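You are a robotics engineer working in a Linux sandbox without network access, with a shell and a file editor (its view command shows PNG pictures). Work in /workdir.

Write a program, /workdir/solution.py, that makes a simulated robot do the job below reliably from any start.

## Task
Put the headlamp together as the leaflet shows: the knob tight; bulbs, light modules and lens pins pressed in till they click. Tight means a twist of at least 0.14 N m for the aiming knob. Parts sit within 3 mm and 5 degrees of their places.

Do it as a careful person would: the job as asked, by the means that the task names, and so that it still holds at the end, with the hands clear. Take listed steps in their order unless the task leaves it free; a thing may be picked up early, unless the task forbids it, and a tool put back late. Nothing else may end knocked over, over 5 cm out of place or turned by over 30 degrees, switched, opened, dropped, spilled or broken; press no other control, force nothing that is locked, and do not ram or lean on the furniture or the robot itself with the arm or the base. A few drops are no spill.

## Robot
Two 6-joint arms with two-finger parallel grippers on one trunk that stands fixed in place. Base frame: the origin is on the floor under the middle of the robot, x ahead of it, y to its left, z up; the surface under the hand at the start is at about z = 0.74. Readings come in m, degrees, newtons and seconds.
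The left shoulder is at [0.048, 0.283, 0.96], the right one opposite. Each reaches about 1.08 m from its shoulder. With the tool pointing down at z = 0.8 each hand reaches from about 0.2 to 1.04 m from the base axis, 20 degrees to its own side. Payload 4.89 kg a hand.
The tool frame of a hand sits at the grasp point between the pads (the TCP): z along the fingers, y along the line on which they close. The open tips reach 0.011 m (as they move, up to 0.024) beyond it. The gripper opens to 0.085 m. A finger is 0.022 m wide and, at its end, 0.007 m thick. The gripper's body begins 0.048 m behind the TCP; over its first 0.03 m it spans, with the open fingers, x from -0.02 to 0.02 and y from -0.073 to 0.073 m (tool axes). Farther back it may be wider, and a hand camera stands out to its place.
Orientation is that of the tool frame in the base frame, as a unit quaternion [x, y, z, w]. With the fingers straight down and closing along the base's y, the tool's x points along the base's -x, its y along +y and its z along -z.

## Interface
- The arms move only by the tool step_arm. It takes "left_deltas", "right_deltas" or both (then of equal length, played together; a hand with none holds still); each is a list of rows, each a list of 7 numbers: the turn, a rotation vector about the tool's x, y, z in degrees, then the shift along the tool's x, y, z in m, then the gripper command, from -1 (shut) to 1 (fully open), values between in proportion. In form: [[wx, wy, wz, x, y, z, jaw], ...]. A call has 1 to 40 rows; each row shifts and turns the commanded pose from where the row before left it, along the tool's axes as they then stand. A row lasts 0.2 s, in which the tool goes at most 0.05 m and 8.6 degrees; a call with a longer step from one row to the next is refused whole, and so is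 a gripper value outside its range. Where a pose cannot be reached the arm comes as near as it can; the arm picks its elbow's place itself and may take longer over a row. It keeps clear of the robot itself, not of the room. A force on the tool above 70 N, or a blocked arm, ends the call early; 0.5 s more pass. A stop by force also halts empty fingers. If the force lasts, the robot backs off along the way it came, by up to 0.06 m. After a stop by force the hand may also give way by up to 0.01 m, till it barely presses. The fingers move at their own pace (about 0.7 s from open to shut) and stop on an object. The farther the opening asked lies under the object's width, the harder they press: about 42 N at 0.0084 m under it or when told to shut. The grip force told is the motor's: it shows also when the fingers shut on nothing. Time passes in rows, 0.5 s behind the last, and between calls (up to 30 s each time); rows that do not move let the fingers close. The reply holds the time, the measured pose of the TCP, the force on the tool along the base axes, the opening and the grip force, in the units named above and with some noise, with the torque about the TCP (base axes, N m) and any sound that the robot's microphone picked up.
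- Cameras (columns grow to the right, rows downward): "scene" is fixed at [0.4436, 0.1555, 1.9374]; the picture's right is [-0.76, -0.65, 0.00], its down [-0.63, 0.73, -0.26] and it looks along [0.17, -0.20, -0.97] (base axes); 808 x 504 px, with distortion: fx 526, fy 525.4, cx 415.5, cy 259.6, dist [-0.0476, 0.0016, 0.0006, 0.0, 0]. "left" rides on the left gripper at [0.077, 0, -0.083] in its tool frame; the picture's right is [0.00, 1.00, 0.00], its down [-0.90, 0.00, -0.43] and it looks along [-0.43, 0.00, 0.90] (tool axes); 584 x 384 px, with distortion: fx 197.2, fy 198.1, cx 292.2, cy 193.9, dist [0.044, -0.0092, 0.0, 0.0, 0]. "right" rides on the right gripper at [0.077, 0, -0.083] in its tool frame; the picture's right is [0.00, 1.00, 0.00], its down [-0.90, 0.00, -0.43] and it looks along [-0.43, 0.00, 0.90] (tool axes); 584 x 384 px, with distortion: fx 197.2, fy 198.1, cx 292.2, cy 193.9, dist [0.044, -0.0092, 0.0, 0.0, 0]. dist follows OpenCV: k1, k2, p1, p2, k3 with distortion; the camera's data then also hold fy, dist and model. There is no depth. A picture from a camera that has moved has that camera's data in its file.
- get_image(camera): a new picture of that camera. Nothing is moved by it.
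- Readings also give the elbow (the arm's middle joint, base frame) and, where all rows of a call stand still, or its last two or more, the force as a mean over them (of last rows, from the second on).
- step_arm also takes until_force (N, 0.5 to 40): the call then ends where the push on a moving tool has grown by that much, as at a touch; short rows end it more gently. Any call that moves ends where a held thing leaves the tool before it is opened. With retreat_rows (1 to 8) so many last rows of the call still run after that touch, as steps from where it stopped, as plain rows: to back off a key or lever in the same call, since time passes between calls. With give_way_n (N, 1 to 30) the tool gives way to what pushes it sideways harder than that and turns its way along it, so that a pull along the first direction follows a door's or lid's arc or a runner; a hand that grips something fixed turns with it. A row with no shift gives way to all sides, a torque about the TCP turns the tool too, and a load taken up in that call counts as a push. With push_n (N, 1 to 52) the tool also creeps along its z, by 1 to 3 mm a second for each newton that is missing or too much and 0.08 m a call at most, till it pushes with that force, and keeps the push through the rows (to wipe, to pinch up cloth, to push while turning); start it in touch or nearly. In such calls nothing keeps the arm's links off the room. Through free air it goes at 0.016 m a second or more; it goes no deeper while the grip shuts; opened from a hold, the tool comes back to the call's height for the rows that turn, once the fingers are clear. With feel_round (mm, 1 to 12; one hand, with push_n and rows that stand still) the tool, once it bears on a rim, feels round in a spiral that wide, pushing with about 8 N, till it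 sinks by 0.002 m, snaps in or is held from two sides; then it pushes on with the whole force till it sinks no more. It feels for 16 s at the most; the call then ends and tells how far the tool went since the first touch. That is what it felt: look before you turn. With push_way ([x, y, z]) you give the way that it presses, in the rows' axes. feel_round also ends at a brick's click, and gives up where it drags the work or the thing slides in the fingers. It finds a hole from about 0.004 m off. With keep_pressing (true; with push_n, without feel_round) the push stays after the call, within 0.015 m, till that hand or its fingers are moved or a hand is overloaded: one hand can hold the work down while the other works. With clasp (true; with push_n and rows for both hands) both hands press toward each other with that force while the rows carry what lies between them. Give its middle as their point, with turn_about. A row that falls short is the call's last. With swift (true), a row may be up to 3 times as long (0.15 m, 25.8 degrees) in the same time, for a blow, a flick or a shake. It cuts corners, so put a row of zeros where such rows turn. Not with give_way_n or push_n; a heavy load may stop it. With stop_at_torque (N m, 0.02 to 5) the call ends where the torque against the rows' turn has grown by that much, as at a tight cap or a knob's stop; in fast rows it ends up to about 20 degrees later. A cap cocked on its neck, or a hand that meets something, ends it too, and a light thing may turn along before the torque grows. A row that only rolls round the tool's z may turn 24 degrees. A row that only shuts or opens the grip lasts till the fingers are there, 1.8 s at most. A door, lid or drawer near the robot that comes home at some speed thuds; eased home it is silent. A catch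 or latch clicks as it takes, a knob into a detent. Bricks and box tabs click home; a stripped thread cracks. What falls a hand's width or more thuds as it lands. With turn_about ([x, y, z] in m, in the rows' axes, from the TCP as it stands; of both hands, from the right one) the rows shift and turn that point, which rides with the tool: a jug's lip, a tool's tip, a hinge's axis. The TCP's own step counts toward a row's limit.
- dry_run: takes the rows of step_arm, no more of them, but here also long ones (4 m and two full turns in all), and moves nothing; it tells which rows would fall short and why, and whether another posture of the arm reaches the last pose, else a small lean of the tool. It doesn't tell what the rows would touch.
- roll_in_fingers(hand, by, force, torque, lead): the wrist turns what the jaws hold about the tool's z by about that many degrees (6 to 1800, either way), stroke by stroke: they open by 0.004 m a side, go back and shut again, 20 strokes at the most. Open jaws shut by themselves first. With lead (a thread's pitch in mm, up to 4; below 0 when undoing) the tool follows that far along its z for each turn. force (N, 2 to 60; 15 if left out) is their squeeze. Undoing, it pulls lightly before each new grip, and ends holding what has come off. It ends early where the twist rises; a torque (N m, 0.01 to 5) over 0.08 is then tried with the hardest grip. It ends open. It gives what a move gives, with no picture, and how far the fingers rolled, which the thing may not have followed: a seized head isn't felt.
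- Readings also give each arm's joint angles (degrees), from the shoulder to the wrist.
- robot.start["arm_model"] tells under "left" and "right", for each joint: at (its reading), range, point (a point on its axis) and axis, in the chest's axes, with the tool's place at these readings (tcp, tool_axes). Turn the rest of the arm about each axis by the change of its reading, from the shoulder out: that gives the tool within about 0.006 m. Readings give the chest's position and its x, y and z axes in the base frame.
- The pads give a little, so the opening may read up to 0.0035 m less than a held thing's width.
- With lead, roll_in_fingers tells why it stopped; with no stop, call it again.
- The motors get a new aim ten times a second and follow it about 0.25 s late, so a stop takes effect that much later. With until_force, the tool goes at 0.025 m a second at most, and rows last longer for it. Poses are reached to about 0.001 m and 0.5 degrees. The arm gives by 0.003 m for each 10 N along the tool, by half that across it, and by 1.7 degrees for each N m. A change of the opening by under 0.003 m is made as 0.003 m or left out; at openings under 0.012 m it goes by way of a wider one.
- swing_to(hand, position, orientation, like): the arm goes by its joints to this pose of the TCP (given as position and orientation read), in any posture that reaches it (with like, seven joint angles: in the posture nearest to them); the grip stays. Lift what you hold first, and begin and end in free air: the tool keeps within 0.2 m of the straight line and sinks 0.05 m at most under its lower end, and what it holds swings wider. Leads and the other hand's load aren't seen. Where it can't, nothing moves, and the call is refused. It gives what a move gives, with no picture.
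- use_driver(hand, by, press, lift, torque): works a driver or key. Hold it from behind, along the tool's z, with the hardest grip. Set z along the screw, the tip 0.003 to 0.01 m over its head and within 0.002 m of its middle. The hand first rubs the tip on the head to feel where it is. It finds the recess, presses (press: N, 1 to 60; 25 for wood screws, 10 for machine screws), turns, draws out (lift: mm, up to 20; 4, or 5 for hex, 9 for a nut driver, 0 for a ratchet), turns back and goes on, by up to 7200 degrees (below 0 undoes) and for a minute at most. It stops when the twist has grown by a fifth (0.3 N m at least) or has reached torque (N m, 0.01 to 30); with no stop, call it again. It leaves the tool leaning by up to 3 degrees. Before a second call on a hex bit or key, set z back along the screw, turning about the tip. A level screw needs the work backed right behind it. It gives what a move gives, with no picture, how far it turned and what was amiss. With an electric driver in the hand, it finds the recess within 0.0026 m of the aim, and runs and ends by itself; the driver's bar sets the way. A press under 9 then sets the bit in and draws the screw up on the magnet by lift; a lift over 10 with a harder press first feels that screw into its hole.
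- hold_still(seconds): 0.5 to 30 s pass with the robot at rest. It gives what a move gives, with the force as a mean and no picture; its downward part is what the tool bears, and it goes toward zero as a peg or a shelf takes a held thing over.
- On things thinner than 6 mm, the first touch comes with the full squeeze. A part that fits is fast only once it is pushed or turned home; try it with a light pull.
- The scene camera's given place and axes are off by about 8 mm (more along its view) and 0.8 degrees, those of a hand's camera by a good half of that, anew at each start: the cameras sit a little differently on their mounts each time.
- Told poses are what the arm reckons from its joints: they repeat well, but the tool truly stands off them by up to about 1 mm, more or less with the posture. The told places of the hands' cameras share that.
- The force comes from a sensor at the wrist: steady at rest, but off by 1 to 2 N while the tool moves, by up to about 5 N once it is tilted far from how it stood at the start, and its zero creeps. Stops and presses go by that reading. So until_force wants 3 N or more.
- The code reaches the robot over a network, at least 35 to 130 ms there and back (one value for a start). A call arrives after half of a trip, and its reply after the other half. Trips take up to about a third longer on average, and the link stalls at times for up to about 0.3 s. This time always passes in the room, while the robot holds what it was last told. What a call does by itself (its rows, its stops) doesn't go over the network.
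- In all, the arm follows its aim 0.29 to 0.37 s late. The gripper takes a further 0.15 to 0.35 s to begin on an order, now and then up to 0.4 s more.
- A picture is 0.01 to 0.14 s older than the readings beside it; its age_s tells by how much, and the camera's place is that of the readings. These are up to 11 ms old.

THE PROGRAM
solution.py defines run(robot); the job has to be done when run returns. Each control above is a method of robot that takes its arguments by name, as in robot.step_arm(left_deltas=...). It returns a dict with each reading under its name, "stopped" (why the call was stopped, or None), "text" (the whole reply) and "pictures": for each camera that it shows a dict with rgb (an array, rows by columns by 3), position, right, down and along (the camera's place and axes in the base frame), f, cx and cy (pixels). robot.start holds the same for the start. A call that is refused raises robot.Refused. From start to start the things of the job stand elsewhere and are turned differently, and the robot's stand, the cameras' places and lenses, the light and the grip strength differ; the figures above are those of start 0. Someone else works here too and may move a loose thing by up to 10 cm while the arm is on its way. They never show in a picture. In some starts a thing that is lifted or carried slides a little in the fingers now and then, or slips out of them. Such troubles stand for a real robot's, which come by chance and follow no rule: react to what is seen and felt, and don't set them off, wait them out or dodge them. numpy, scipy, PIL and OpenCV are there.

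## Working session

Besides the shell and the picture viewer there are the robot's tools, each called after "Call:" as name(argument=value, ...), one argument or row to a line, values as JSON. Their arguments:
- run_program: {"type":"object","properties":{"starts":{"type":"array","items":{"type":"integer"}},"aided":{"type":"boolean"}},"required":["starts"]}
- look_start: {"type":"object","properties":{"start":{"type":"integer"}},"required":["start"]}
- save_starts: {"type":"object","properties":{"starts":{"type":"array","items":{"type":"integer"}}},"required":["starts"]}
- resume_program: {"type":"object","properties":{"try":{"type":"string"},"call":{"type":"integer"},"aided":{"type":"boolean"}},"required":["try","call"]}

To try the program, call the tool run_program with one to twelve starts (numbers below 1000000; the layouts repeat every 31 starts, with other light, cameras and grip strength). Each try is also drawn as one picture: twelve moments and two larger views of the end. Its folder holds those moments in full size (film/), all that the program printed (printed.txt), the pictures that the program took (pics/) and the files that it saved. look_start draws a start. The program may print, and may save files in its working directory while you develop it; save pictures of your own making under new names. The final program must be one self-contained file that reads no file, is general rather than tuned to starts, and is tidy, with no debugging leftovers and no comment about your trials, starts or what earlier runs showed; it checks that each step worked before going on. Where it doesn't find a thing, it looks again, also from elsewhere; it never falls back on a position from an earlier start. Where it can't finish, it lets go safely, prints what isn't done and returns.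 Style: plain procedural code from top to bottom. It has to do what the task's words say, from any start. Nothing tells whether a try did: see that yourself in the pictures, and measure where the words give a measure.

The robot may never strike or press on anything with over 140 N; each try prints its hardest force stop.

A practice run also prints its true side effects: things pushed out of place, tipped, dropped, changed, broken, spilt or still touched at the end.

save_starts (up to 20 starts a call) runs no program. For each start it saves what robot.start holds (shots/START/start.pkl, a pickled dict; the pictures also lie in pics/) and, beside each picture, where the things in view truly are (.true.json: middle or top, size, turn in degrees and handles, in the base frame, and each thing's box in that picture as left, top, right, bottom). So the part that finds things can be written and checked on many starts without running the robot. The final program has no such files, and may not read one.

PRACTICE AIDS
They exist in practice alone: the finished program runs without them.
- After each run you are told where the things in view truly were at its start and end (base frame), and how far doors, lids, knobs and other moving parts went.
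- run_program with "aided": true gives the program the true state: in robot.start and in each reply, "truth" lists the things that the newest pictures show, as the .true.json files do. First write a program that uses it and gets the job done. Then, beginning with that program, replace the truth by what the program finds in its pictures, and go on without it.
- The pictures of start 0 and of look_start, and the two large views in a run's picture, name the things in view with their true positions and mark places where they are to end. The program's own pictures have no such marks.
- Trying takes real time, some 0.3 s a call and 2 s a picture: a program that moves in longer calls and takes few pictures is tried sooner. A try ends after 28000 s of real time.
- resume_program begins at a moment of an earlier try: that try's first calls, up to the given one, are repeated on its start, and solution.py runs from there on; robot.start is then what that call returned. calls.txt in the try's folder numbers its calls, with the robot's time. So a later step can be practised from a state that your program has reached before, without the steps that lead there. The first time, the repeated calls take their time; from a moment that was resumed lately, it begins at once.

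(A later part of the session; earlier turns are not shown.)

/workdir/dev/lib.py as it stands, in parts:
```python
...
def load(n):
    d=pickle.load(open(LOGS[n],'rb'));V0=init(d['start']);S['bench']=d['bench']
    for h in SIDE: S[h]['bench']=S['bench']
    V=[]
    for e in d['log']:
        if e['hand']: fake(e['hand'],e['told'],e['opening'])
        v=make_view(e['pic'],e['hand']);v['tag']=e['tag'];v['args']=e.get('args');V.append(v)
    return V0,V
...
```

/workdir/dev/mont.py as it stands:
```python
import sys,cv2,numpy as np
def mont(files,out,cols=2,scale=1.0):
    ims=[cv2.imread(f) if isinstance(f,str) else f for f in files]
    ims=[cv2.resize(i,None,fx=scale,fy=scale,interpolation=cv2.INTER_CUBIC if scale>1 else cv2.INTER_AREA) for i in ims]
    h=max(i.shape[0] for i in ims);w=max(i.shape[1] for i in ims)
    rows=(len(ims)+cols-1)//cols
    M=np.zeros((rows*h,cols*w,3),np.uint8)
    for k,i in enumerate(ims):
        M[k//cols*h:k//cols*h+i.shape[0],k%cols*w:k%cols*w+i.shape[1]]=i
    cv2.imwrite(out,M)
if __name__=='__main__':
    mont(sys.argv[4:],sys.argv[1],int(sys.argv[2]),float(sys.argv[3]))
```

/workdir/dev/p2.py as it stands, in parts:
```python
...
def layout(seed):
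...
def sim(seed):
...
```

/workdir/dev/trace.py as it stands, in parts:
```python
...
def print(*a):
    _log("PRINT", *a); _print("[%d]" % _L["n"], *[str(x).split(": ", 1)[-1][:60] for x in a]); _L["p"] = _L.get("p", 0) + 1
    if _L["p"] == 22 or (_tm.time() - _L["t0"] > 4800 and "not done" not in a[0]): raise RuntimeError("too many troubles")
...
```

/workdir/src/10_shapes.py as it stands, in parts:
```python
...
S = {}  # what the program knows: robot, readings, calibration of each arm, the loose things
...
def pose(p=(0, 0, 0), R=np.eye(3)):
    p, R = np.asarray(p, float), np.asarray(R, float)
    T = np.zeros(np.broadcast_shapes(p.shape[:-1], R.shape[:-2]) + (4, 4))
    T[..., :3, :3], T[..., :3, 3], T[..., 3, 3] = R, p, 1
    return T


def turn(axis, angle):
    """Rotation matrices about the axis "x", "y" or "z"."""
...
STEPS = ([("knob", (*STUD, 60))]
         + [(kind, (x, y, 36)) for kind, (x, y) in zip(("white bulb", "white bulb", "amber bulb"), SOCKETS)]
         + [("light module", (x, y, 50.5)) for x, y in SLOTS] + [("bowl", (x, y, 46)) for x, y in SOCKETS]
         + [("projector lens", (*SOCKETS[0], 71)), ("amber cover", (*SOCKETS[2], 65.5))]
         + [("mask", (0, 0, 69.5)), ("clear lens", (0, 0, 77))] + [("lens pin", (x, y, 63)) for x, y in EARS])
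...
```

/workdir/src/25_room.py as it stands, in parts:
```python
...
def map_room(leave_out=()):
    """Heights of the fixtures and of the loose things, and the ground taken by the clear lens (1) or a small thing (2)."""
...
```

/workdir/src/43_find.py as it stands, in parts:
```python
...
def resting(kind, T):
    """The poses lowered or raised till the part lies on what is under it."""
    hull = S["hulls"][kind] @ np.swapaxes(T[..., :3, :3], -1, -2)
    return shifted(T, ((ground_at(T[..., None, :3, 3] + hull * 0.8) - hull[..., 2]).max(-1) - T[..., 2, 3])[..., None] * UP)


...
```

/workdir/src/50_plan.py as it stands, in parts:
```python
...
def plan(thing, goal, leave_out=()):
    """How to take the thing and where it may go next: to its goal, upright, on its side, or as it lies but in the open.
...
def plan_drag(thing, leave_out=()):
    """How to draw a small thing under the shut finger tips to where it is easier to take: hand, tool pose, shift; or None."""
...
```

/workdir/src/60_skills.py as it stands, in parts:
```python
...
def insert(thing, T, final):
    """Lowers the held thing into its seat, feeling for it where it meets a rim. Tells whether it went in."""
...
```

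View /workdir/runs/024_start123/film.png

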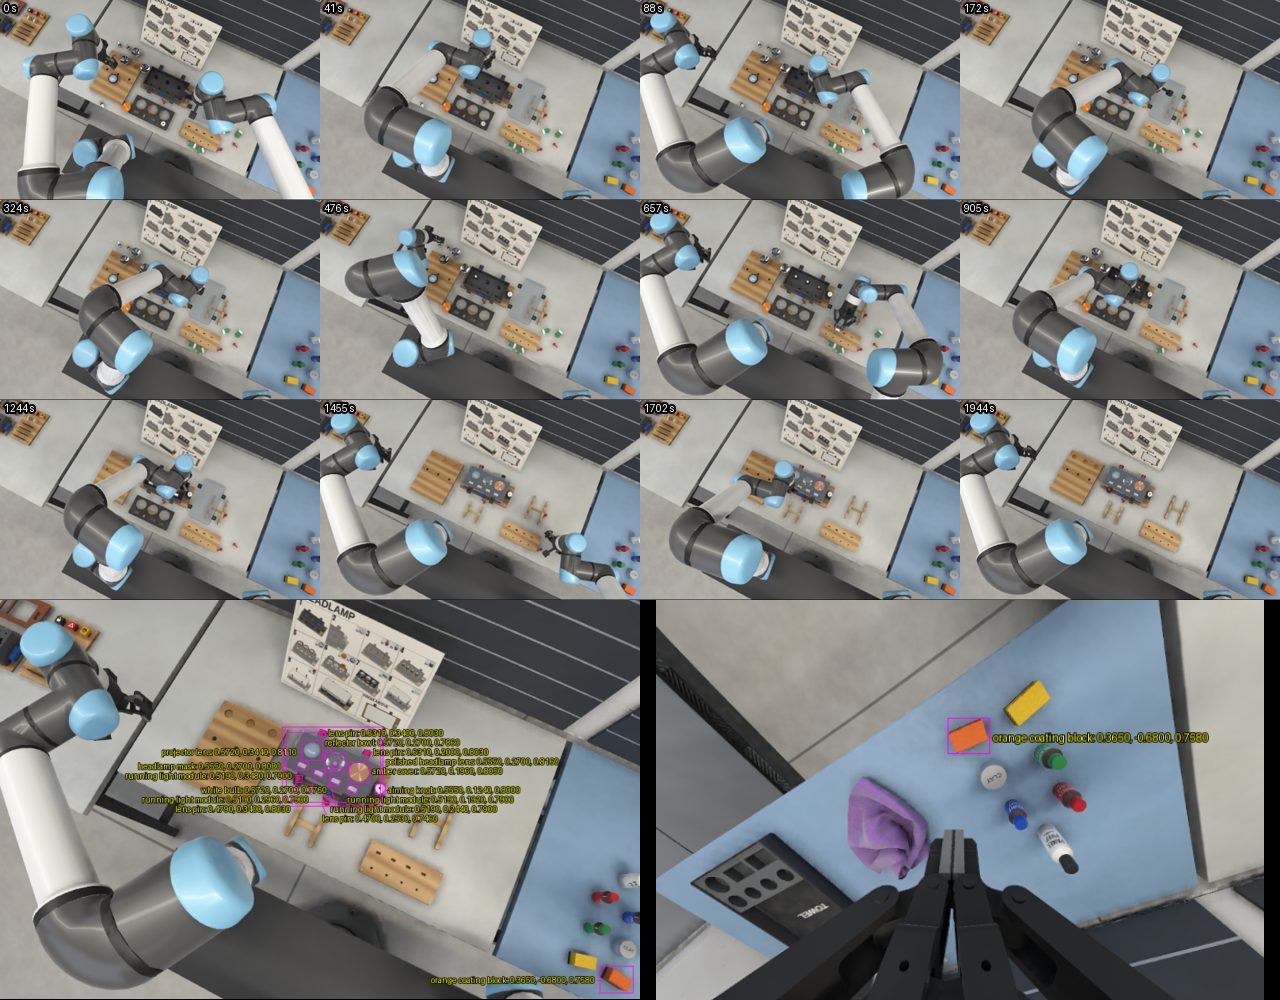

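```bash
cd /workdir; cat dev/lib.py | head -60; cat dev/p2.py | head -60; ls runs/024_start123/pics | tail -70 | grep png | tr '\n' ' '; sed -n 800,878p runs/024_start123/calls.txt | awk '{printf "%s %s %s | ", $1,$2,$4}'
```

```text
import glob,pickle,sys,time,json,os
sys.path.insert(0,'/workdir/dev')
from mont import mont
for f in sorted(glob.glob('/workdir/src/[0-8]*.py')): exec(compile(open(f).read(),f,'exec'))
np.set_printoptions(precision=2,suppress=True,linewidth=170)
def init(start):
    S.clear();S['reply']=dict(start);S['things']=[];S['views']=[]
    for h in SIDE:
        S[h]={'mount':pose(),'zoom':1,'errors':np.zeros(11),'jaw':85,'parked':False,'parking':False,'unreached':[]}
    return [make_view(p,c if c in SIDE else None) for c,p in start['pictures'].items()]
def fake(h,T,w):
    S['reply'][h+'_position']=T[:3,3]/1000;S['reply'][h+'_orientation']=Rotation.from_matrix(T[:3,:3]).as_quat();S['reply'][h+'_opening']=w/1000
LOGS={int(f.split('start')[-1].split('/')[0]):f for f in sorted(glob.glob('/workdir/runs/01[456]_*/log.pkl'))}
def load(n):
    d=pickle.load(open(LOGS[n],'rb'));V0=init(d['start']);S['bench']=d['bench']
    for h in SIDE: S[h]['bench']=S['bench']
    V=[]
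    for e in d['log']:
        if e['hand']: fake(e['hand'],e['told'],e['opening'])
        v=make_view(e['pic'],e['hand']);v['tag']=e['tag'];v['args']=e.get('args');V.append(v)
    return V0,V
def truth(n):
    out={}
    for f in glob.glob(f'/workdir/shots/{n%31}/pics/000_*.true.json'):
        d=json.load(open(f))
        for t in (d if isinstance(d,list) else d.get('things',d.get('truth',[]))): out[t['name']+str(t['centre'])]=t
    return out
def bgr(a,g=.75): return (255*np.clip(a,0,1)**g).astype(np.uint8)[:,:,::-1].copy()
def ortho(v,x0,x1,y0,y1,z,res):
    xs,ys=np.arange(x1,x0,-res),np.arange(y1,y0,-res);uv=project(v,grid(xs,ys,[z])).reshape(len(xs),len(ys),2).astype(np.float32)
    return cv2.remap(v['smooth'],uv,None,cv2.INTER_CUBIC),cv2.remap(v['free'],uv,None,cv2.INTER_NEAREST)
def draw(v,shape,T,im,scale,col=(0,255,0),o=(0,0)):
    P,_=outline(shape,carry(inverse(T),eye_of(v)[:3,3]),2)
    for u in (project(v,carry(T,P))+.5-o)*scale-.5:
        if abs(u).max()<1e4: cv2.circle(im,tuple(int(round(a)) for a in u),0,col,-1)
    return im
def loadc(n):
    V0,V=load(n);c=pickle.load(open('/workdir/dev/cal.pkl','rb'))[n];S.update(c);S['views']=[v for v in V0+V if v['hand']];return V0,V
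def truth_bench(n):
    B=inverse(S['right']['bench']);y0=np.degrees(np.arctan2(B[1,0],B[0,0]));out=[]
    for t in truth(n).values(): out.append((t['name'],carry(B,np.array(t['centre'])*1000.),t['yaw']+y0,t['tilt']))
    return out
def crop(v,p,half=30,size=200,shape=None,T=None,g=1.0):
    p=np.array(p,float);E=eye_of(v);z=unit(p-E[:3,3]);x=unit(np.cross(E[:3,1],z));y=np.cross(z,x);d=np.linalg.norm(E[:3,3]-p)
    gg=np.linspace(-half,half,size);P=p+gg[None,:,None]*x+gg[:,None,None]*y
    im=bgr(cv2.remap(v['smooth'],project(v,P).astype(np.float32),None,cv2.INTER_LANCZOS4),g)
    if shape is not None:
        Q=carry(T,outline(shape,carry(inverse(T),E[:3,3]),half/14)[0])-E[:3,3];Q=Q*d/(Q@z)[:,None]
        for a,b in zip(Q@x,Q@y): cv2.circle(im,(int(round((a+half)/2/half*(size-1))),int(round((b+half)/2/half*(size-1)))),1,(255,0,255),-1)
    return im
def near_views(p,k,V=None):
    p=np.array(p,float);vs=[v for v in (V or S['views']) if in_sight(v,p[None]+[0,0,8])[0]]
    return sorted(vs,key=lambda v:np.linalg.norm(eye_of(v)[:3,3]-p))[:k]
def prep():
    map_fixtures(True);map_room()
def prep():
    map_fixtures(True);map_room()
    if not os.path.exists('/tmp/parts.pkl') or os.path.getmtime('/tmp/parts.pkl')<max(os.path.getmtime('/workdir/src/10_shapes.py'),os.path.getmtime('/workdir/src/25_room.py')):
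        model_parts();pickle.dump({k:S[k] for k in('skins','hulls','spots')},open('/tmp/parts.pkl','wb'))
    S.update(pickle.load(open('/tmp/parts.pkl','rb')))
# kinematic planner stress test: p2.py seed...   (layout = seed % 31)
exec(open('/workdir/dev/lib.py').read())
def bench_of(n):
    f='/workdir/dev/bench%d.pkl'%n
    if not os.path.exists(f):
        V=init(pickle.load(open('/workdir/shots/%d/start.pkl'%n,'rb')));find_bench(V);pickle.dump(S['bench'],open(f,'wb'))
    return pickle.load(open(f,'rb'))
def fits(kind,T):
    P=carry(T,S['hulls'][kind]);h=height_at(P);low=P[:,2].min()
    return np.ptp(h)<.6 and h.max()<20 and h.min()>=0 and abs(low-h.max())<1
def layout(seed):
    n=seed%31;rng=np.random.default_rng(seed);B=bench_of(n);G=S.get('grasps')
    init(pickle.load(open('/workdir/shots/%d/start.pkl'%n,'rb')));S['bench']=S['left']['bench']=S['right']['bench']=B
    prep()
    if G: S['grasps']=G
    else: model_grasps()
    S['mistakes']=[];S['hands']=['right'] if n in(9,19) else list(SIDE);S['clicked']=False
    S['things']=[new_thing('leaflet')|{'pose':pose([270,-40,136],turn('y',-60.5)),'done':True}]
    tr=[(NAMES.get(t[0],t[0]),)+t[1:] for t in truth_bench(n)]
    tr.sort(key=lambda t:t[0] not in PLATES)
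    tr+=[(k,None,0,t) for k,t in(('knob',rng.choice([0,90,180])),('lens pin',rng.choice([90,76,90,180])),('lens pin',rng.choice([90,76])))]
    for kind,p,yaw,tilt in tr:
        map_room()
        if kind in PLATES:
            T=pose(p,turn('z',yaw+90));T=resting(kind,T) if tilt<2 else shifted(T,2*UP)
            if kind=='mask' and np.linalg.norm(p[:2]-[-175,0])<15: T=pose([-175,0,16.5])
            if kind=='clear lens' and np.linalg.norm(p[:2]-[0,-325])<15: T=pose([0,-325,30.5])
        else:
            R=min(RESTS[kind],key=lambda R:abs(np.degrees(np.arccos(R[2,2]))-(180-tilt if kind in BULBS and tilt>100 else tilt)))
            for k in range(4000):
                q=p+rng.normal(size=3)*(k/25+seed//31*3) if p is not None else rng.uniform([-260,-480,0],[190,450,1])
                T=resting(kind,pose(q,turn('z',rng.uniform(0,360))@R))
                if fits(kind,T): break
        S['things'].append(new_thing(kind)|{'pose':T,'last':T[:3,3],'fresh':True})
def look_closely(t): t['fresh']=True
def goto(hand,T,w):
    map_room()
    if route(hand,tool(hand),T,w,load_points(hand),14) is None: raise Trouble('NO ROUTE to %s'%T[:3,3])
    fake(hand,S[hand]['bench']@T,w)
def desc(t): return '%s %s t%d y%d'%(t['kind'],t['pose'][:3,3].round(),np.degrees(np.arccos(np.clip(t['pose'][2,2],-1,1))),np.degrees(np.arctan2(t['pose'][1,2],t['pose'][0,2])))
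def sim(seed):
    layout(seed);t00=time.time();moves=0
    for k,(kind,goal) in enumerate(STEPS):
        th=[t for t in S['things'] if t['kind']==kind and not t['done']][0];t0=time.time()
        for it in range(9):
            o=th
            try:
                pickle.dump(({k:S[k] for k in('bench','left','right','hands')},[{k:v for k,v in t.items() if 'stamp' not in k} for t in S['things']],[t is th for t in S['things']].index(True),goal),open('/tmp/state%d.pkl'%os.getpid(),'wb'))
                map_room()
                if min(viewpoint(h,th['last'],230 if kind in PLATES else 165,[0],[])[0] for h in S['hands'])==np.inf: print(seed,'NO VIEW',desc(th))
                o,best,targets=choose_move(th,kind,pose(goal));moves+=1
                if targets is None:
                    print(seed,'DRAG',desc(o),best[0],best[2].round());o.update(pose=shifted(o['pose'],best[2]),last=o['last']+best[2],drags=o['drags']+1);continue
                goto(best[1],shifted(best[2],42*UP),best[4]+7)
                o.update(hand=best[1],grasp=best[3],width=best[4],moves=o['moves']+1);o['to_fit']=best[5];o['planned']=(best[3],best[4])
                aim,T=best_place(o,targets)
                goto(best[1],shifted(T,max(lift_needed(T,best[4],load_points(best[1]),0),20)*UP),best[4])
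            except Trouble as e:
                print(seed,'TROUBLE',e,desc(th));o['hand']=None;os.system('cp /tmp/state%d.pkl /tmp/trouble_%d_%d.pkl'%(os.getpid(),seed,k));break
            G=best[3]
873_left.png 875_left.png 877_left.png 879_left.png 882_left.png 887_left.png 889_left.png 893_right.png 903_left.png 905_left.png 908_left.png 915_left.png 917_left.png 919_left.png 921_left.png 923_left.png 925_left.png 927_left.png 929_left.png 931_left.png 933_left.png 935_left.png 937_left.png 939_left.png 941_left.png 944_left.png 946_left.png 948_left.png 950_left.png 952_left.png 954_left.png 956_left.png 958_left.png 960_left.png 962_left.png 800 1688.3 step_arm | 801 1690.7 step_arm | 802 1699.4 step_arm | 803 1701.7 step_arm | 804 1704.0 step_arm | 805 1706.4 step_arm | 806 1708.7 step_arm | 807 1711.5 step_arm | 808 1714.0 step_arm | 809 1715.6 step_arm | 810 1717.1 step_arm | 811 1718.0 step_arm | 812 1718.9 step_arm | 813 1720.9 step_arm | 814 1723.2 step_arm | 815 1725.5 step_arm | 816 1727.2 step_arm | 817 1728.2 step_arm | 818 1730.1 step_arm | 819 1730.2 get_image | 820 1732.5 step_arm | 821 1732.6 get_image | 822 1735.2 step_arm | 823 1735.3 get_image | 824 1737.5 step_arm | 825 1737.7 get_image | 826 1745.2 step_arm | 827 1746.9 step_arm | 828 1747.0 get_image | 829 1751.0 step_arm | 830 1752.7 step_arm | 831 1754.5 step_arm | 832 1756.2 step_arm | 833 1756.3 get_image | 834 1758.5 step_arm | 835 1758.7 get_image | 836 1767.5 step_arm | 837 1773.7 step_arm | 838 1775.6 step_arm | 839 1775.7 get_image | 840 1776.7 step_arm | 841 1777.6 step_arm | 842 1778.6 step_arm | 843 1782.9 step_arm | 844 1784.6 step_arm | 845 1786.6 step_arm | 846 1792.7 step_arm | 847 1796.3 step_arm | 848 1796.4 get_image | 849 1798.6 step_arm | 850 1798.8 get_image | 851 1806.0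 step_arm | 852 1807.5 step_arm | 853 1807.7 get_image | 854 1808.7 step_arm | 855 1813.2 step_arm | 856 1816.6 step_arm | 857 1819.5 step_arm | 858 1821.8 step_arm | 859 1824.3 step_arm | 860 1824.5 get_image | 861 1826.7 step_arm | 862 1826.8 get_image | 863 1834.3 step_arm | 864 1834.5 get_image | 865 1836.7 step_arm | 866 1836.8 get_image | 867 1844.3 step_arm | 868 1844.5 get_image | 869 1846.7 step_arm | 870 1846.8 get_image | 871 1854.6 step_arm | 872 1854.7 get_image | 873 1857.0 step_arm | 874 1857.1 get_image | 875 1864.7 step_arm | 876 1864.8 get_image | 877 1867.0 step_arm | 878 1867.1 get_image | 
```

```bash
cd /workdir; sed -n 760,862p runs/024_start123/calls.txt | awk '{printf "%s %s | ", $1,$4}' | sed 's/step_arm/s/g;s/get_image/IMG/g'; echo; ls runs/024_start123/pics | grep png | tail -45 | tr '\n' ' '; python3 - <<'E'
import sys,glob,cv2,json
sys.path.insert(0,'/workdir/dev')
from mont import mont
import numpy as np
d='/workdir/runs/024_start123/pics/'
fs=sorted(glob.glob(d+'*.png'),key=lambda f:int(f.split('/')[-1].split('_')[0]))
fs=fs[-38:-20]
ims=[]
for f in fs:
    im=cv2.imread(f);cv2.putText(im,f.split('/')[-1],(5,25),0,.8,(0,255,255),2);ims.append(im)
mont(ims,'/workdir/view/a.png',4,0.7)
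print(open(fs[-1][:-4]+'.json').read()[:600])
E
```

```text
760 IMG | 761 s | 762 IMG | 763 s | 764 s | 765 IMG | 766 s | 767 IMG | 768 s | 769 s | 770 IMG | 771 s | 772 s | 773 s | 774 s | 775 s | 776 s | 777 s | 778 s | 779 s | 780 s | 781 s | 782 s | 783 s | 784 s | 785 IMG | 786 s | 787 s | 788 s | 789 s | 790 s | 791 s | 792 s | 793 s | 794 s | 795 s | 796 s | 797 s | 798 s | 799 s | 800 s | 801 s | 802 s | 803 s | 804 s | 805 s | 806 s | 807 s | 808 s | 809 s | 810 s | 811 s | 812 s | 813 s | 814 s | 815 s | 816 s | 817 s | 818 s | 819 IMG | 820 s | 821 IMG | 822 s | 823 IMG | 824 s | 825 IMG | 826 s | 827 s | 828 IMG | 829 s | 830 s | 831 s | 832 s | 833 IMG | 834 s | 835 IMG | 836 s | 837 s | 838 s | 839 IMG | 840 s | 841 s | 842 s | 843 s | 844 s | 845 s | 846 s | 847 s | 848 IMG | 849 s | 850 IMG | 851 s | 852 s | 853 IMG | 854 s | 855 s | 856 s | 857 s | 858 s | 859 s | 860 IMG | 861 s | 862 IMG | 
791_right.png 798_left.png 800_left.png 803_left.png 813_right.png 815_right.png 818_right.png 820_right.png 823_right.png 838_left.png 873_left.png 875_left.png 877_left.png 879_left.png 882_left.png 887_left.png 889_left.png 893_right.png 903_left.png 905_left.png 908_left.png 915_left.png 917_left.png 919_left.png 921_left.png 923_left.png 925_left.png 927_left.png 929_left.png 931_left.png 933_left.png 935_left.png 937_left.png 939_left.png 941_left.png 944_left.png 946_left.png 948_left.png 950_left.png 952_left.png 954_left.png 956_left.png 958_left.png 960_left.png 962_left.png {"position": [0.3338, 0.2527, 0.8998], "right": [0.006, 1.0, -0.0039], "down": [0.4979, 0.0004, 0.8672], "along": [0.8672, -0.0072, -0.4979], "f": 197.2, "cx": 292.2, "cy": 193.9, "fy": 198.1, "dist": [0.044, -0.0092, 0.0, 0.0, 0], "model": "radial", "age_s": 0.033}
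```

View /workdir/view/a.png

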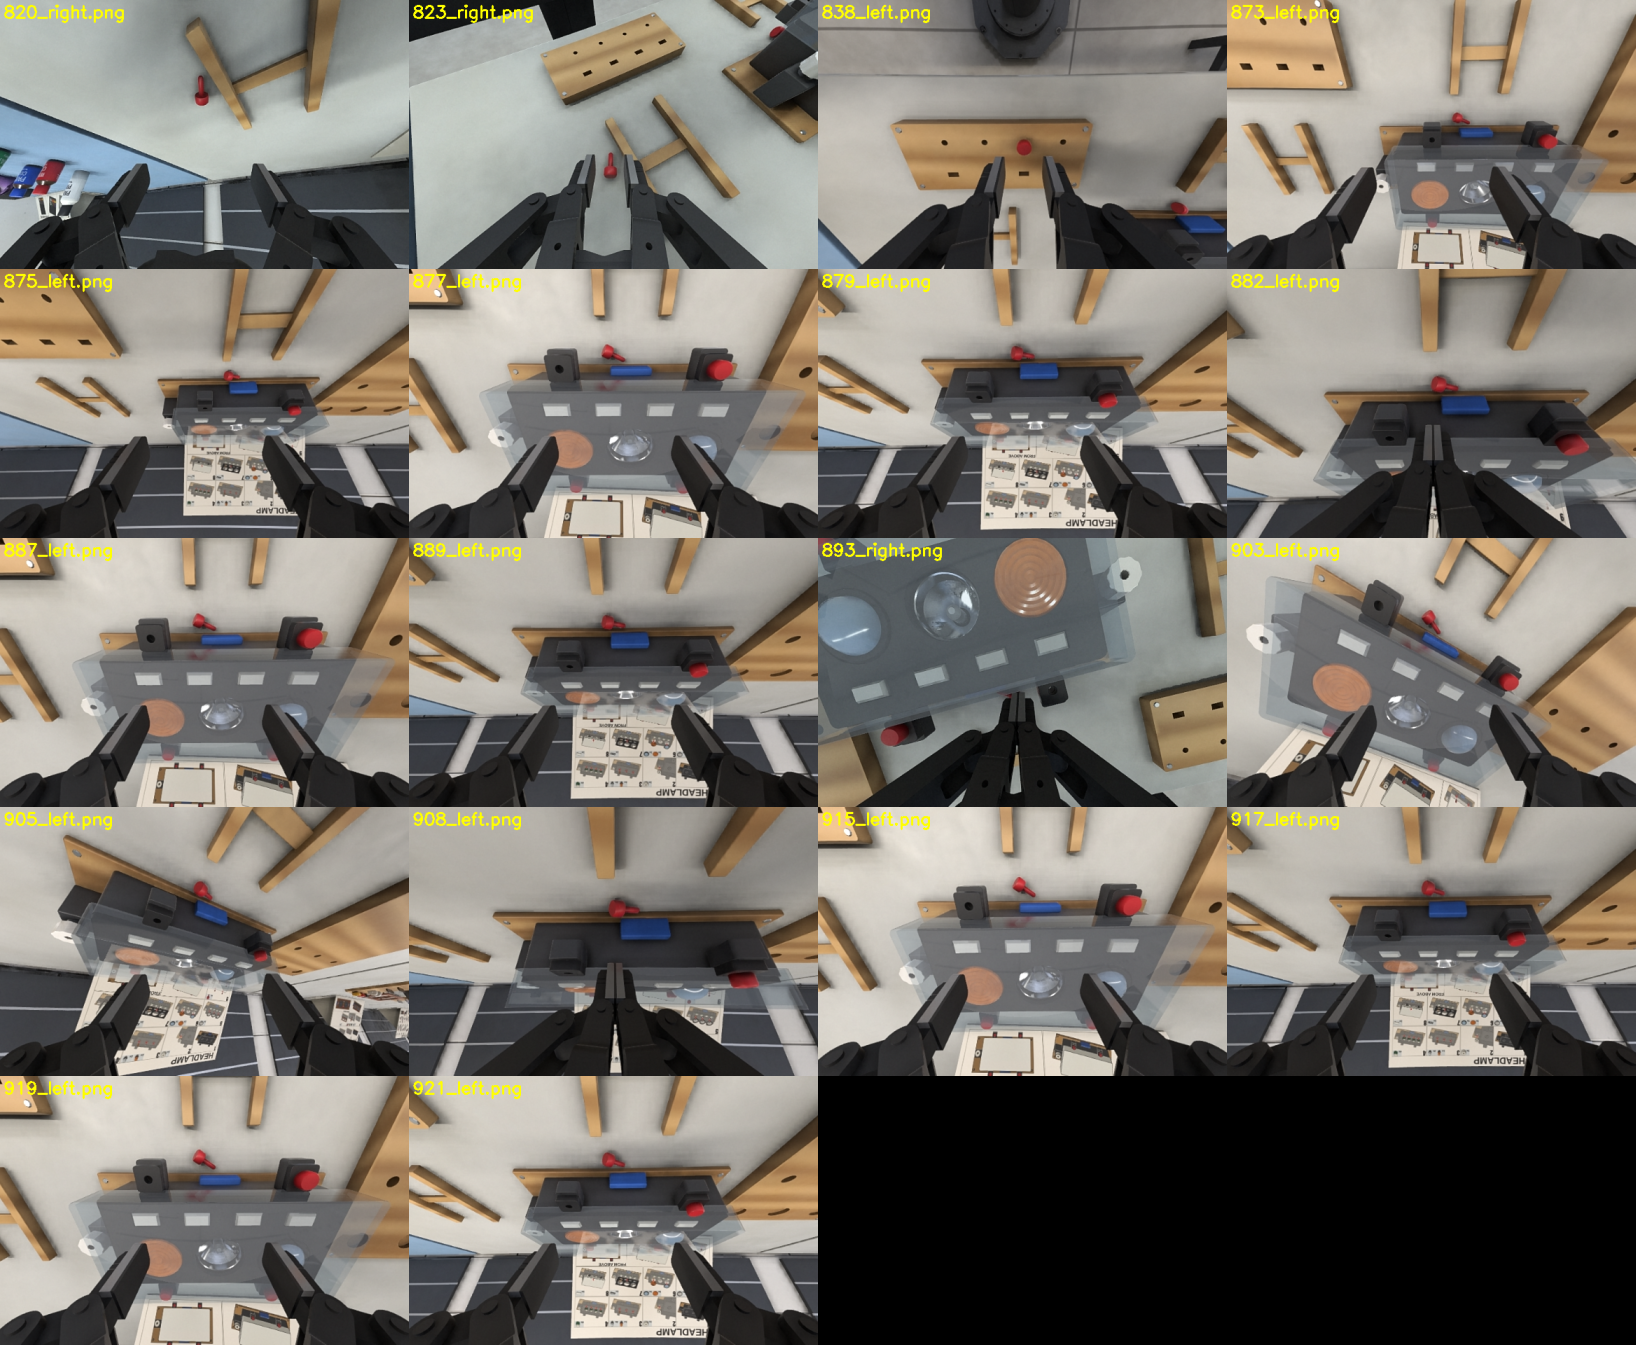

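```bash
cd /workdir; grep -l DRAG runs/*/trace.txt; grep -A22 "> drag" runs/*/trace.txt | cut -c1-230 | head -60; cat > /tmp/s123.py <<'E'
src=open('/workdir/dev/p2.py').read().split("def sim(")[0];exec(src)
def state(lens_on=True,pin=None):
    layout(30)
    S['bench']=S['left']['bench']=S['right']['bench']=pose([555,270,740])
    for (kind,goal) in STEPS[:-1]:
        th=[t for t in S['things'] if t['kind']==kind and not t['done']][0]
        if kind=='clear lens' and not lens_on: th.update(pose=pose([0,-325,30.5]),last=np.array([0,-325,30.5]));continue
        if kind=='lens pin' and not lens_on: th.update(pose=None,done=True);continue
        th.update(pose=pose(goal),last=np.array(goal,float),done=True)
    th=[t for t in S['things'] if t['kind']=='lens pin' and not t['done']][0]
    th['pose']=None;map_room()
    T=pin if pin is not None else resting('lens pin',pose([-85,-17,0],turn('z',60)@turn('y',-76)))
    th.update(pose=T,last=T[:3,3]);return th
def ts(T): return '%s z%s y%s'%(T[:3,3].round(1),T[:3,2].round(2),T[:3,1].round(2))
if __name__=='__main__':
  for lens_on in (True,False):
    th=state(lens_on);print(ts(th['pose']))
    for g in (pose(STEPS[-1][1]),None):
        b,t=plan(th,g);print(lens_on,g is None,b[0],b[1:2],ts(b[2]) if len(b)>1 else '')
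    d=plan_drag(th);print('drag',d and (d[0],ts(d[1]),d[2]))
E
python3 /tmp/s123.py
```

```text
runs/018_start13/trace.txt
runs/018_start14/trace.txt
runs/018_start5/trace.txt
runs/019_start24/trace.txt
runs/020_start14/trace.txt
runs/020_start3/trace.txt
runs/020_start9/trace.txt
runs/021_start10/trace.txt
runs/021_start11/trace.txt
runs/021_start18/trace.txt
runs/021_start22/trace.txt
runs/022_start35/trace.txt
runs/022_start42/trace.txt
runs/022_start43/trace.txt
runs/022_start53/trace.txt
runs/022_start56/trace.txt
runs/023_start52/trace.txt
runs/023_start57/trace.txt
runs/023_start73/trace.txt
runs/018_start13/trace.txt: 335  871.0  899  > drag 
runs/018_start13/trace.txt- 336  880.7  905   . r 18 -> [-272.6 -578.1  316.6] lean 0.2 w85.0 F [0.  0.  1.1] 
runs/018_start13/trace.txt- 337  886.3  909   . l 24 -> [-92.8 -24.3  99.2] lean 0.2 w0.0 F [0.2 1.8 0. ] 
runs/018_start13/trace.txt- 338  887.9  911   . l 4 -> [-92.2 -24.5  80. ] lean 0.3 w0.0 F [0.4 1.1 0.7] 
runs/018_start13/trace.txt- 339  887.9  911   * picture left
runs/018_start13/trace.txt- 340  889.1  912   . l 1 -> [-92.3 -24.5  80.5] lean 0.2 w0.0 F [0.1 0.4 1. ] 
runs/018_start13/trace.txt- 341  890.1  913   . l 1 -> [-92.4 -24.5  80.4] lean 0.2 w0.0 F [0.1 0.9 1.1] 
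runs/018_start13/trace.txt- 342  891.1  914   . l 1 -> [-93.1 -24.8  79.5] lean 0.3 w0.0 F [0.7 1.1 0.7] 
runs/018_start13/trace.txt- 342  891.1  914   > descend [-92.5 -24.5  37.8]
runs/018_start13/trace.txt- 343  895.5  918    . l {'left_deltas': 18, 'until_force': 4.5} -> [-92.2 -24.6  37.8] lean 0.2 w0.0 F [0.1 1.  1.6] stopped in row 18 (left hand): the force on the tool changed by as much as was asked; 
runs/018_start13/trace.txt- 343  895.5  918   < descend True -0.1
runs/018_start13/trace.txt- 344  897.4  920   . l {'left_deltas': 5, 'push_n': 5} -> [-92.1 -15.2  38. ] lean 0.3 w0.0 F [ 0.7 -1.4  5.2] 
runs/018_start13/trace.txt- 345  899.1  921   . l 5 -> [-92.4 -14.4  65.6] lean 0.2 w0.0 F [0.4 1.3 0.3] 
runs/018_start13/trace.txt- 346  900.6  923  . l 3 -> [-92.5 -14.3  80.8] lean 0.2 w0.0 F [0.3 1.2 0.1] 
runs/018_start13/trace.txt- 347  906.2  927  . l 24 -> [-271.7  839.1  311.4] lean 0.3 w0.0 F [0.1 0.4 0.4] 
runs/018_start13/trace.txt- 348  909.8  930  . r 14 -> [-111.7 -176.2   91. ] lean 0.1 w85.0 F [-0.8 -0.7  1.1] 
runs/018_start13/trace.txt- 349  909.8  930  * picture right
runs/018_start13/trace.txt- 350  912.2  932  . r 7 -> [-160.4 -148.1  109. ] lean 35.0 w85.0 F [-0.3  0.2  0.2] 
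runs/018_start13/trace.txt- 351  912.2  933  * picture right
runs/018_start13/trace.txt- 351  912.2  933  > review light module#7 [-160.2 -147.6   10.3] t90 y79 s0.54 <err [-0.   0.5  0.3] tilt 90>
runs/018_start13/trace.txt- 351  912.2  933   > search 2 views [-290.     9.8 -317.6   22.4]
runs/018_start13/trace.txt- 351  912.2  934   < search 
runs/018_start13/trace.txt- 351  912.2  934  < review light module#7 [-160.8 -147.5   10.5] t89 y79 s0.71 <err [-0.6  0.7  0.5] tilt 90>
--
runs/018_start13/trace.txt: 418 1031.1 1056  > drag 
runs/018_start13/trace.txt- 419 1041.3 1063   . r 18 -> [-273.  -578.4  315.9] lean 0.2 w85.0 F [-1.1  0.3  1.1] 
runs/018_start13/trace.txt- 420 1047.0 1067   . l 24 -> [-93.8 -14.6  80.2] lean 0.3 w0.0 F [0.6 0.8 1. ] 
runs/018_start13/trace.txt- 421 1047.0 1068   * picture left
runs/018_start13/trace.txt- 422 1048.2 1069   . l 1 -> [-93.  -14.4  80.4] lean 0.4 w0.0 F [0.5 1.2 1.1] 
runs/018_start13/trace.txt- 423 1049.2 1069   . l 1 -> [-92.8 -15.5  79.4] lean 0.5 w0.0 F [0.6 1.1 1.2] 
runs/018_start13/trace.txt- 424 1050.2 1070   . l 1 -> [-93.5 -14.3  79.3] lean 0.4 w0.0 F [0.6 0.4 0.7] 
runs/018_start13/trace.txt- 424 1050.2 1070   > descend [-93.3 -14.8  37.8]
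runs/018_start13/trace.txt- 425 1054.5 1073    . l {'left_deltas': 18, 'until_force': 4.5} -> [-93.3 -15.3  37.8] lean 0.3 w0.0 F [0.6 1.  2.4] stopped in row 18 (left hand): the force on the tool changed by as much as was asked; 
runs/018_start13/trace.txt- 425 1054.5 1073   < descend True -0.1
runs/018_start13/trace.txt- 426 1056.3 1076   . l {'left_deltas': 5, 'push_n': 5} -> [-93.2  -6.3  37.8] lean 0.3 w0.0 F [ 0.5 -1.1  4.2] 
runs/018_start13/trace.txt- 427 1058.1 1078   . l 5 -> [-93.4  -5.7  65.8] lean 0.3 w0.0 F [0.3 0.6 0.6] 
runs/018_start13/trace.txt- 428 1059.5 1079  . l 3 -> [-93.4  -5.4  81.7] lean 0.3 w0.0 F [0.6 0.3 0.3] 
runs/018_start13/trace.txt- 429 1065.2 1083  . l 24 -> [-278.7  836.7  316.2] lean 0.3 w0.0 F [0.4 0.6 0.5] 
runs/018_start13/trace.txt- 430 1069.3 1086  . r 16 -> [ 130.7 -260.2   87.9] lean 0.1 w85.0 F [-1.6  0.2  0.7] 
runs/018_start13/trace.txt- 431 1069.3 1087  * picture right
runs/018_start13/trace.txt- 432 1071.7 1089  . r 7 -> [  81.8 -232.4  105.6] lean 35.1 w85.0 F [-1.3  1.   0.3] 
runs/018_start13/trace.txt- 433 1071.7 1090  * picture right
runs/018_start13/trace.txt- 433 1071.7 1090  > review light module#4 [  81.9 -232.5    7. ] t90 y-154 s0.30 <err [ 0.1  0.6 -0. ] tilt 90>
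runs/018_start13/trace.txt- 433 1071.7 1090  < review light module#4 [  82.  -232.5    7. ] t90 y-154 s0.73 <err [ 0.2  0.6 -0.1] tilt 90>
runs/018_start13/trace.txt- 433 1071.7 1090  > next_move light module#4 [  82.  -232.5    7. ] t90 y-154 s0.73 <err [ 0.2  0.6 -0.1] tilt 90>
runs/018_start13/trace.txt- 433 1071.7 1091  < next_move light module cost 5.3 right g[21.2  0.  23.3] lean 60.0 w26 tool [  61.1 -242.9   28.1] t150 y26; targets [0.  2.9 2.9 2.9 2.9]
runs/018_start13/trace.txt- 433 1071.7 1091  > pick light module#4 [  82.  -232.5    7. ] t90 y-154 s0.73 <err [ 0.2  0.6 -0.1] tilt 90>
--
runs/018_start13/trace.txt: 477 1147.6 1173  > drag 
runs/018_start13/trace.txt- 478 1157.7 1180   . r 18 -> [-275.  -579.1  312.8] lean 0.2 w84.6 F [-1.9 -0.3  1.3] 
runs/018_start13/trace.txt- 479 1163.3 1184   . l 24 -> [-94.1  -6.   81.1] lean 0.0 w0.0 F [0.8 1.  1.1] 
runs/018_start13/trace.txt- 480 1164.3 1185   . l 1 -> [-92.3  -4.7  79.4] lean 0.1 w0.0 F [0.9 0.5 1.7] 
runs/018_start13/trace.txt- 481 1164.3 1186   * picture left
runs/018_start13/trace.txt- 482 1165.5 1186   . l 1 -> [-92.3  -4.7  79.6] lean 0.1 w0.0 F [0.8 0.8 1.9] 
runs/018_start13/trace.txt- 483 1166.5 1187   . l 1 -> [-93.3  -5.8  80.7] lean 0.2 w0.0 F [1.3 0.7 1.4] 
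runs/018_start13/trace.txt- 484 1167.5 1188   . l 1 -> [-93.3  -5.5  80.4] lean 0.1 w0.0 F [0.8 0.9 1.4] 
runs/018_start13/trace.txt- 484 1167.5 1188   > descend [-93.   -5.4  37.9]
runs/018_start13/trace.txt- 485 1171.8 1191    . l {'left_deltas': 18, 'until_force': 4.5} -> [-92.4  -4.8  37.8] lean 0.5 w0.0 F [0.4 0.8 2.8] stopped in row 18 (left hand): the force on the tool changed by as much as was asked; 
runs/018_start13/trace.txt- 485 1171.8 1191   < descend True -0.2
runs/018_start13/trace.txt- 486 1173.6 1194   . l {'left_deltas': 5, 'push_n': 5} -> [-92.    3.9  37.8] lean 0.2 w0.0 F [ 0.7 -1.9  5.9] 
[-85.  -17.    6.8] z[-0.49 -0.84  0.24] y[-0.87  0.5   0.  ]
True False inf () 
True True inf () 
drag ('right', '[-96.9 -26.1  42.1] z[ 0.  0. -1.] y[-0.26 -0.97  0.  ]', array([-28.28,  28.28,   0.  ]))
[-85.  -17.    6.8] z[-0.49 -0.84  0.24] y[-0.87  0.5   0.  ]
False False 14.257203993536216 ('left',) [-100.2  -29.5   31. ] z[ 0.3  -0.14 -0.94] y[-0.86  0.4  -0.33]
False True 8.214964424462334 ('left',) [-100.2  -29.5   31. ] z[ 0.3  -0.14 -0.94] y[-0.86  0.4  -0.33]
drag ('left', '[-91.1 -27.6  42.1] z[ 0.  0. -1.] y[0. 1. 0.]', array([-21.21,  21.21,   0.  ]))
```

```bash
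cd /workdir; python3 - <<'E'
import glob,re,numpy as np
for f in sorted(glob.glob('runs/02*/trace.txt')):
    L=open(f).read().split('\n')
    for i,l in enumerate(L):
        if 'DRAG' in l and '<' in l:
            if 'DRAG' in L[i-1]: continue
            # thing
            j=max(k for k in range(i) if '> next_move' in L[k]);th=L[j].split('next_move')[1].strip();name=th.split(' [')[0]
            d=next((x.split('descend')[1] for x in L[i:i+25] if '< descend' in x),'')
            nx=next((x.split(name)[1] for x in L[i+1:] if name+' [' in x and ('< review' in x or x.startswith('     '))),'')
            print(f.split('/')[1][:11],th[:52].replace('  ',' '),'|',re.sub(r'\s+',' ',l.split('DRAG')[1])[:80],'|',d,'|',re.sub(r'\s+',' ',nx)[:40])
E
```

```text
020_start14 lens pin#17 [ 87.7 -120.3  8. ] t90 y22 s0.59 <er |  right [ 97.4 -115.4 39.9] t180 y-165 [ 27.7 -11.5 0. ] |  True 0.2 |  [ 88.6 -141.2 6.8] t76 y29 s0.54 <err [
020_start3 lens pin#18 [-93.  -4.2  6.8] t76 y-105 s0.65 <err |  right [-96.1 -16. 42.1] t180 y-15 [-34.4 -83.1 0. ] |  False -1.7 |  [-93.2 -4.4 6.8] t76 y-104 s0.65 <err [
020_start3 lens pin#18 [-93.2 -4.4  6.8] t76 y-104 s0.65 <err |  right [-96.2 -16.3 42.1] t180 y-15 [-34.4 -83.1 0. ] |  True -1.5 |  [-92.4 4. 6.8] t76 y-100 s0.58 <err [-0
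020_start3 lens pin#18 [-91.7  4.1  6.8] t76 y-101 s0.63 <err |  right [-94. -8. 42.1] t180 y180 [-40. 0. 0.] |  True -1.1 |  [-109.2 6.6 6.8] t76 y-95 s0.63 <err [-
020_start9 lens pin#18 [ -87.1 -114.7  8. ] t90 y-57 s0.59 <e |  right [ -86.5 -123.2 39.9] t180 y180 [-21. -50.8 0. ] |  True -0.1 |  [ -93.5 -116. 8. ] t90 y-48 s0.61 <err 
021_start10 light module#4 [ 100.7 -140.   6.9] t90 y43 s0.70  |  left [ 104.5 -136.4 37.8] t180 y180 [15. 0. 0.] |  True 0.1 |  [ 116. -140.4 7. ] t90 y44 s0.72 <err [
021_start11 light module#6 [ 94.3 -103.5  7. ] t90 y7 s0.54 < |  right [ 99.5 -102.9 37.9] t180 y-90 [ 27.7 -11.5 0. ] |  True 0.1 |  [ 120.7 -114.2 7. ] t90 y8 s0.64 <err [
021_start11 bowl#10 [ 85.6 109.2 29.8] t110 y-179 s0.33 <err [  |  left [ 73.2 109.1 77.8] t180 y180 [55. 0. 0.] |  False -3.2 |  [ 85.9 108.9 31. ] t110 y180 s0.36 <err
021_start11 bowl#10 [ 85.9 108.9 31. ] t110 y180 s0.36 <err [ 6 |  left [ 73.6 109. 79.1] t180 y180 [55. 0. 0.] |  False -4.2 |  [ 86.9 108.4 28.9] t110 y180 s0.38 <err
021_start11 bowl#10 [ 86.9 108.4 28.9] t110 y180 s0.38 <err [ 7 |  left [ 74.5 108.6 76.8] t180 y180 [55. 0. 0.] |  False -4.5 |  [ 87.3 108.1 28. ] t110 y179 s0.36 <err
021_start11 bowl#10 [ 87.3 108.1 28. ] t110 y179 s0.36 <err [ 7 |  left [ 74.9 108.7 75.9] t180 y180 [55. 0. 0.] |  False -4.0 |  [ 87.4 108.1 27.4] t109 y179 s0.39 <err
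021_start18 white bulb#1 [-101.5 108.2  8.5] t96 y36 s0.47 <e |  left [-104.8 105.7 42.1] t180 y-165 [ 0. 40. 0.] |  True -0.4 |  [ 81.7 296.6 8.5] t96 y100 s0.39 <err [
021_start22 white bulb#2 [-10.4 164.9  8.4] t96 y155 s0.50 <err |  left [ -6.6 163.3 42.1] t180 y-105 [-3.8 -9.2 0. ] |  True -0.4 |  [-14. 158.5 8.5] t96 y150 s0.43 <err [ 
021_start22 white bulb#2 [-98.5 170.  8.5] t96 y179 s0.46 <err |  left [-100.3 169.9 42.1] t180 y180 [ 21.2 -21.2 0. ] |  True -0.4 |  [-96.7 161.5 6.6] t95 y-175 s0.55 <err 
021_start22 white bulb#2 [-97.9 161.6  8.6] t88 y-174 s0.57 <er |  left [-93.5 162.1 41.6] t180 y-165 [18.5 -7.7 0. ] |  True -0.3 |  [-91.5 157.1 8.4] t96 y-169 s0.54 <err 
022_start35 amber bulb#3 [ -6.2 135.2 16.5] t96 y162 s0.53 <err |  left [ -2.2 139.9 50.1] t180 y-90 [120. 0. 0.] |  True 0.8 |  [ -6.1 140.1 11.4] t96 y159 s0.42 <err 
022_start42 light module#7 [ 94.4 -103.7  7. ] t90 y8 s0.58 < |  right [ 99.6 -103. 37.9] t180 y-90 [ 27.7 -11.5 0. ] |  True -0.1 |  [ 121. -114. 7.] t90 y8 s0.75 <err [ 0.
022_start43 light module#7 [ -79.3 -135.4  11.6] t92 y96 s0.75  |  right [ -69.4 -141.2 47.1] t180 y-150 [-27.7 -11.5 0. ] |  True -0.2 |  [ -83.5 -136.8 10.5] t90 y94 s0.70 <err
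022_start53 white bulb#2 [-10.6 164.9  8.5] t96 y154 s0.58 <err |  left [ -7. 163. 42.1] t180 y-105 [-3.8 -9.2 0. ] |  True -0.2 |  [-13.9 158.5 8.5] t96 y150 s0.50 <err [
022_start56 white bulb#1 [-226.  338.5  8.5] t96 y-82 s0.56 < |  left [-226.7 342.5 42.1] t180 y-105 [-21.2 21.2 0. ] |  True -0.3 |  [-233.5 340.4 8.5] t96 y-92 s0.49 <err 
022_start56 white bulb#2 [ 78. 348.8  8.4] t96 y-75 s0.55 <err |  left [ 76.9 352.9 42. ] t180 y-105 [30. 0. 0.] |  True -0.3 |  [ 84.3 349.3 8.5] t96 y-81 s0.46 <err [
022_start56 white bulb#1 [-233.2 340.1  8.5] t96 y-91 s0.52 < |  left [-233.2 344.2 42.1] t180 y180 [-15. 0. 0.] |  True -0.3 |  [-240.1 340.1 8.5] t96 y-88 s0.49 <err 
022_start56 white bulb#2 [ 84.9 349.4  8.4] t96 y-81 s0.54 <err |  left [ 84.2 353.6 42.1] t180 y180 [15. 0. 0.] |  True -0.3 |  [ 90.9 349.9 8.5] t96 y-86 s0.50 <err [
023_start52 light module#7 [ -36.9 -156.7  15. ] t90 y133 s0.73 |  left [ -40.5 -152.8 45.9] t180 y180 [-55. 0. 0.] |  True -0.4 |  [ -74.5 -159.7 13.5] t99 y119 s0.73 <er
023_start57 lens pin#18 [-236.1 -360.2  6.8] t76 y-96 s0.71 <e |  right [-237.4 -372.4 42.1] t180 y180 [-20. 0. 0.] |  True -1.2 |  [-245. -360.2 8. ] t90 y-103 s0.67 <err
023_start73 light module#7 [ 94.3 -103.8  7. ] t90 y8 s0.55 < |  right [ 99.4 -103.1 37.9] t180 y-90 [ 27.7 -11.5 0. ] |  True -0.1 |  [ 120.3 -114.6 7. ] t90 y8 s0.77 <err [
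```

```bash
cd /workdir; python3 - <<'E'
import sys,glob,cv2,json
sys.path.insert(0,'/workdir/dev')
from mont import mont
import numpy as np
d='/workdir/runs/024_start123/pics/'
fs=sorted(glob.glob(d+'*.png'),key=lambda f:int(f.split('/')[-1].split('_')[0]))
p=np.array([.47,.253,.746]);ims=[]
for f in fs:
    c=json.load(open(f[:-4]+'.json')) if __import__('os').path.exists(f[:-4]+'.json') else None
    if not c or 'scene' in f: continue
    q=p-c['position'];x,y,z=q@c['right'],q@c['down'],q@c['along']
    if z<.05 or np.linalg.norm(q)>.33 or c['position'][0]>.62: continue
    u,v=c['cx']+c['f']*x/z,c['cy']+c['f']*y/z
    if not(30<u<554 and 20<v<230): continue
    im=cv2.imread(f);h=c['f']*.06/z
    M=np.array([[100/h,0,100-u*100/h],[0,100/h,100-v*100/h]]);im=cv2.warpAffine(im,M,(200,200),flags=cv2.INTER_CUBIC)
    cv2.putText(im,f.split('/')[-1][:-4],(3,15),0,.5,(0,255,255),1);ims.append(im)
print(len(ims));ims=ims[:-22]
mont(ims[::max(1,len(ims)//40+1)] if len(ims)>48 else ims,'/workdir/view/a.png',8,1)
E
```

```text
57
```

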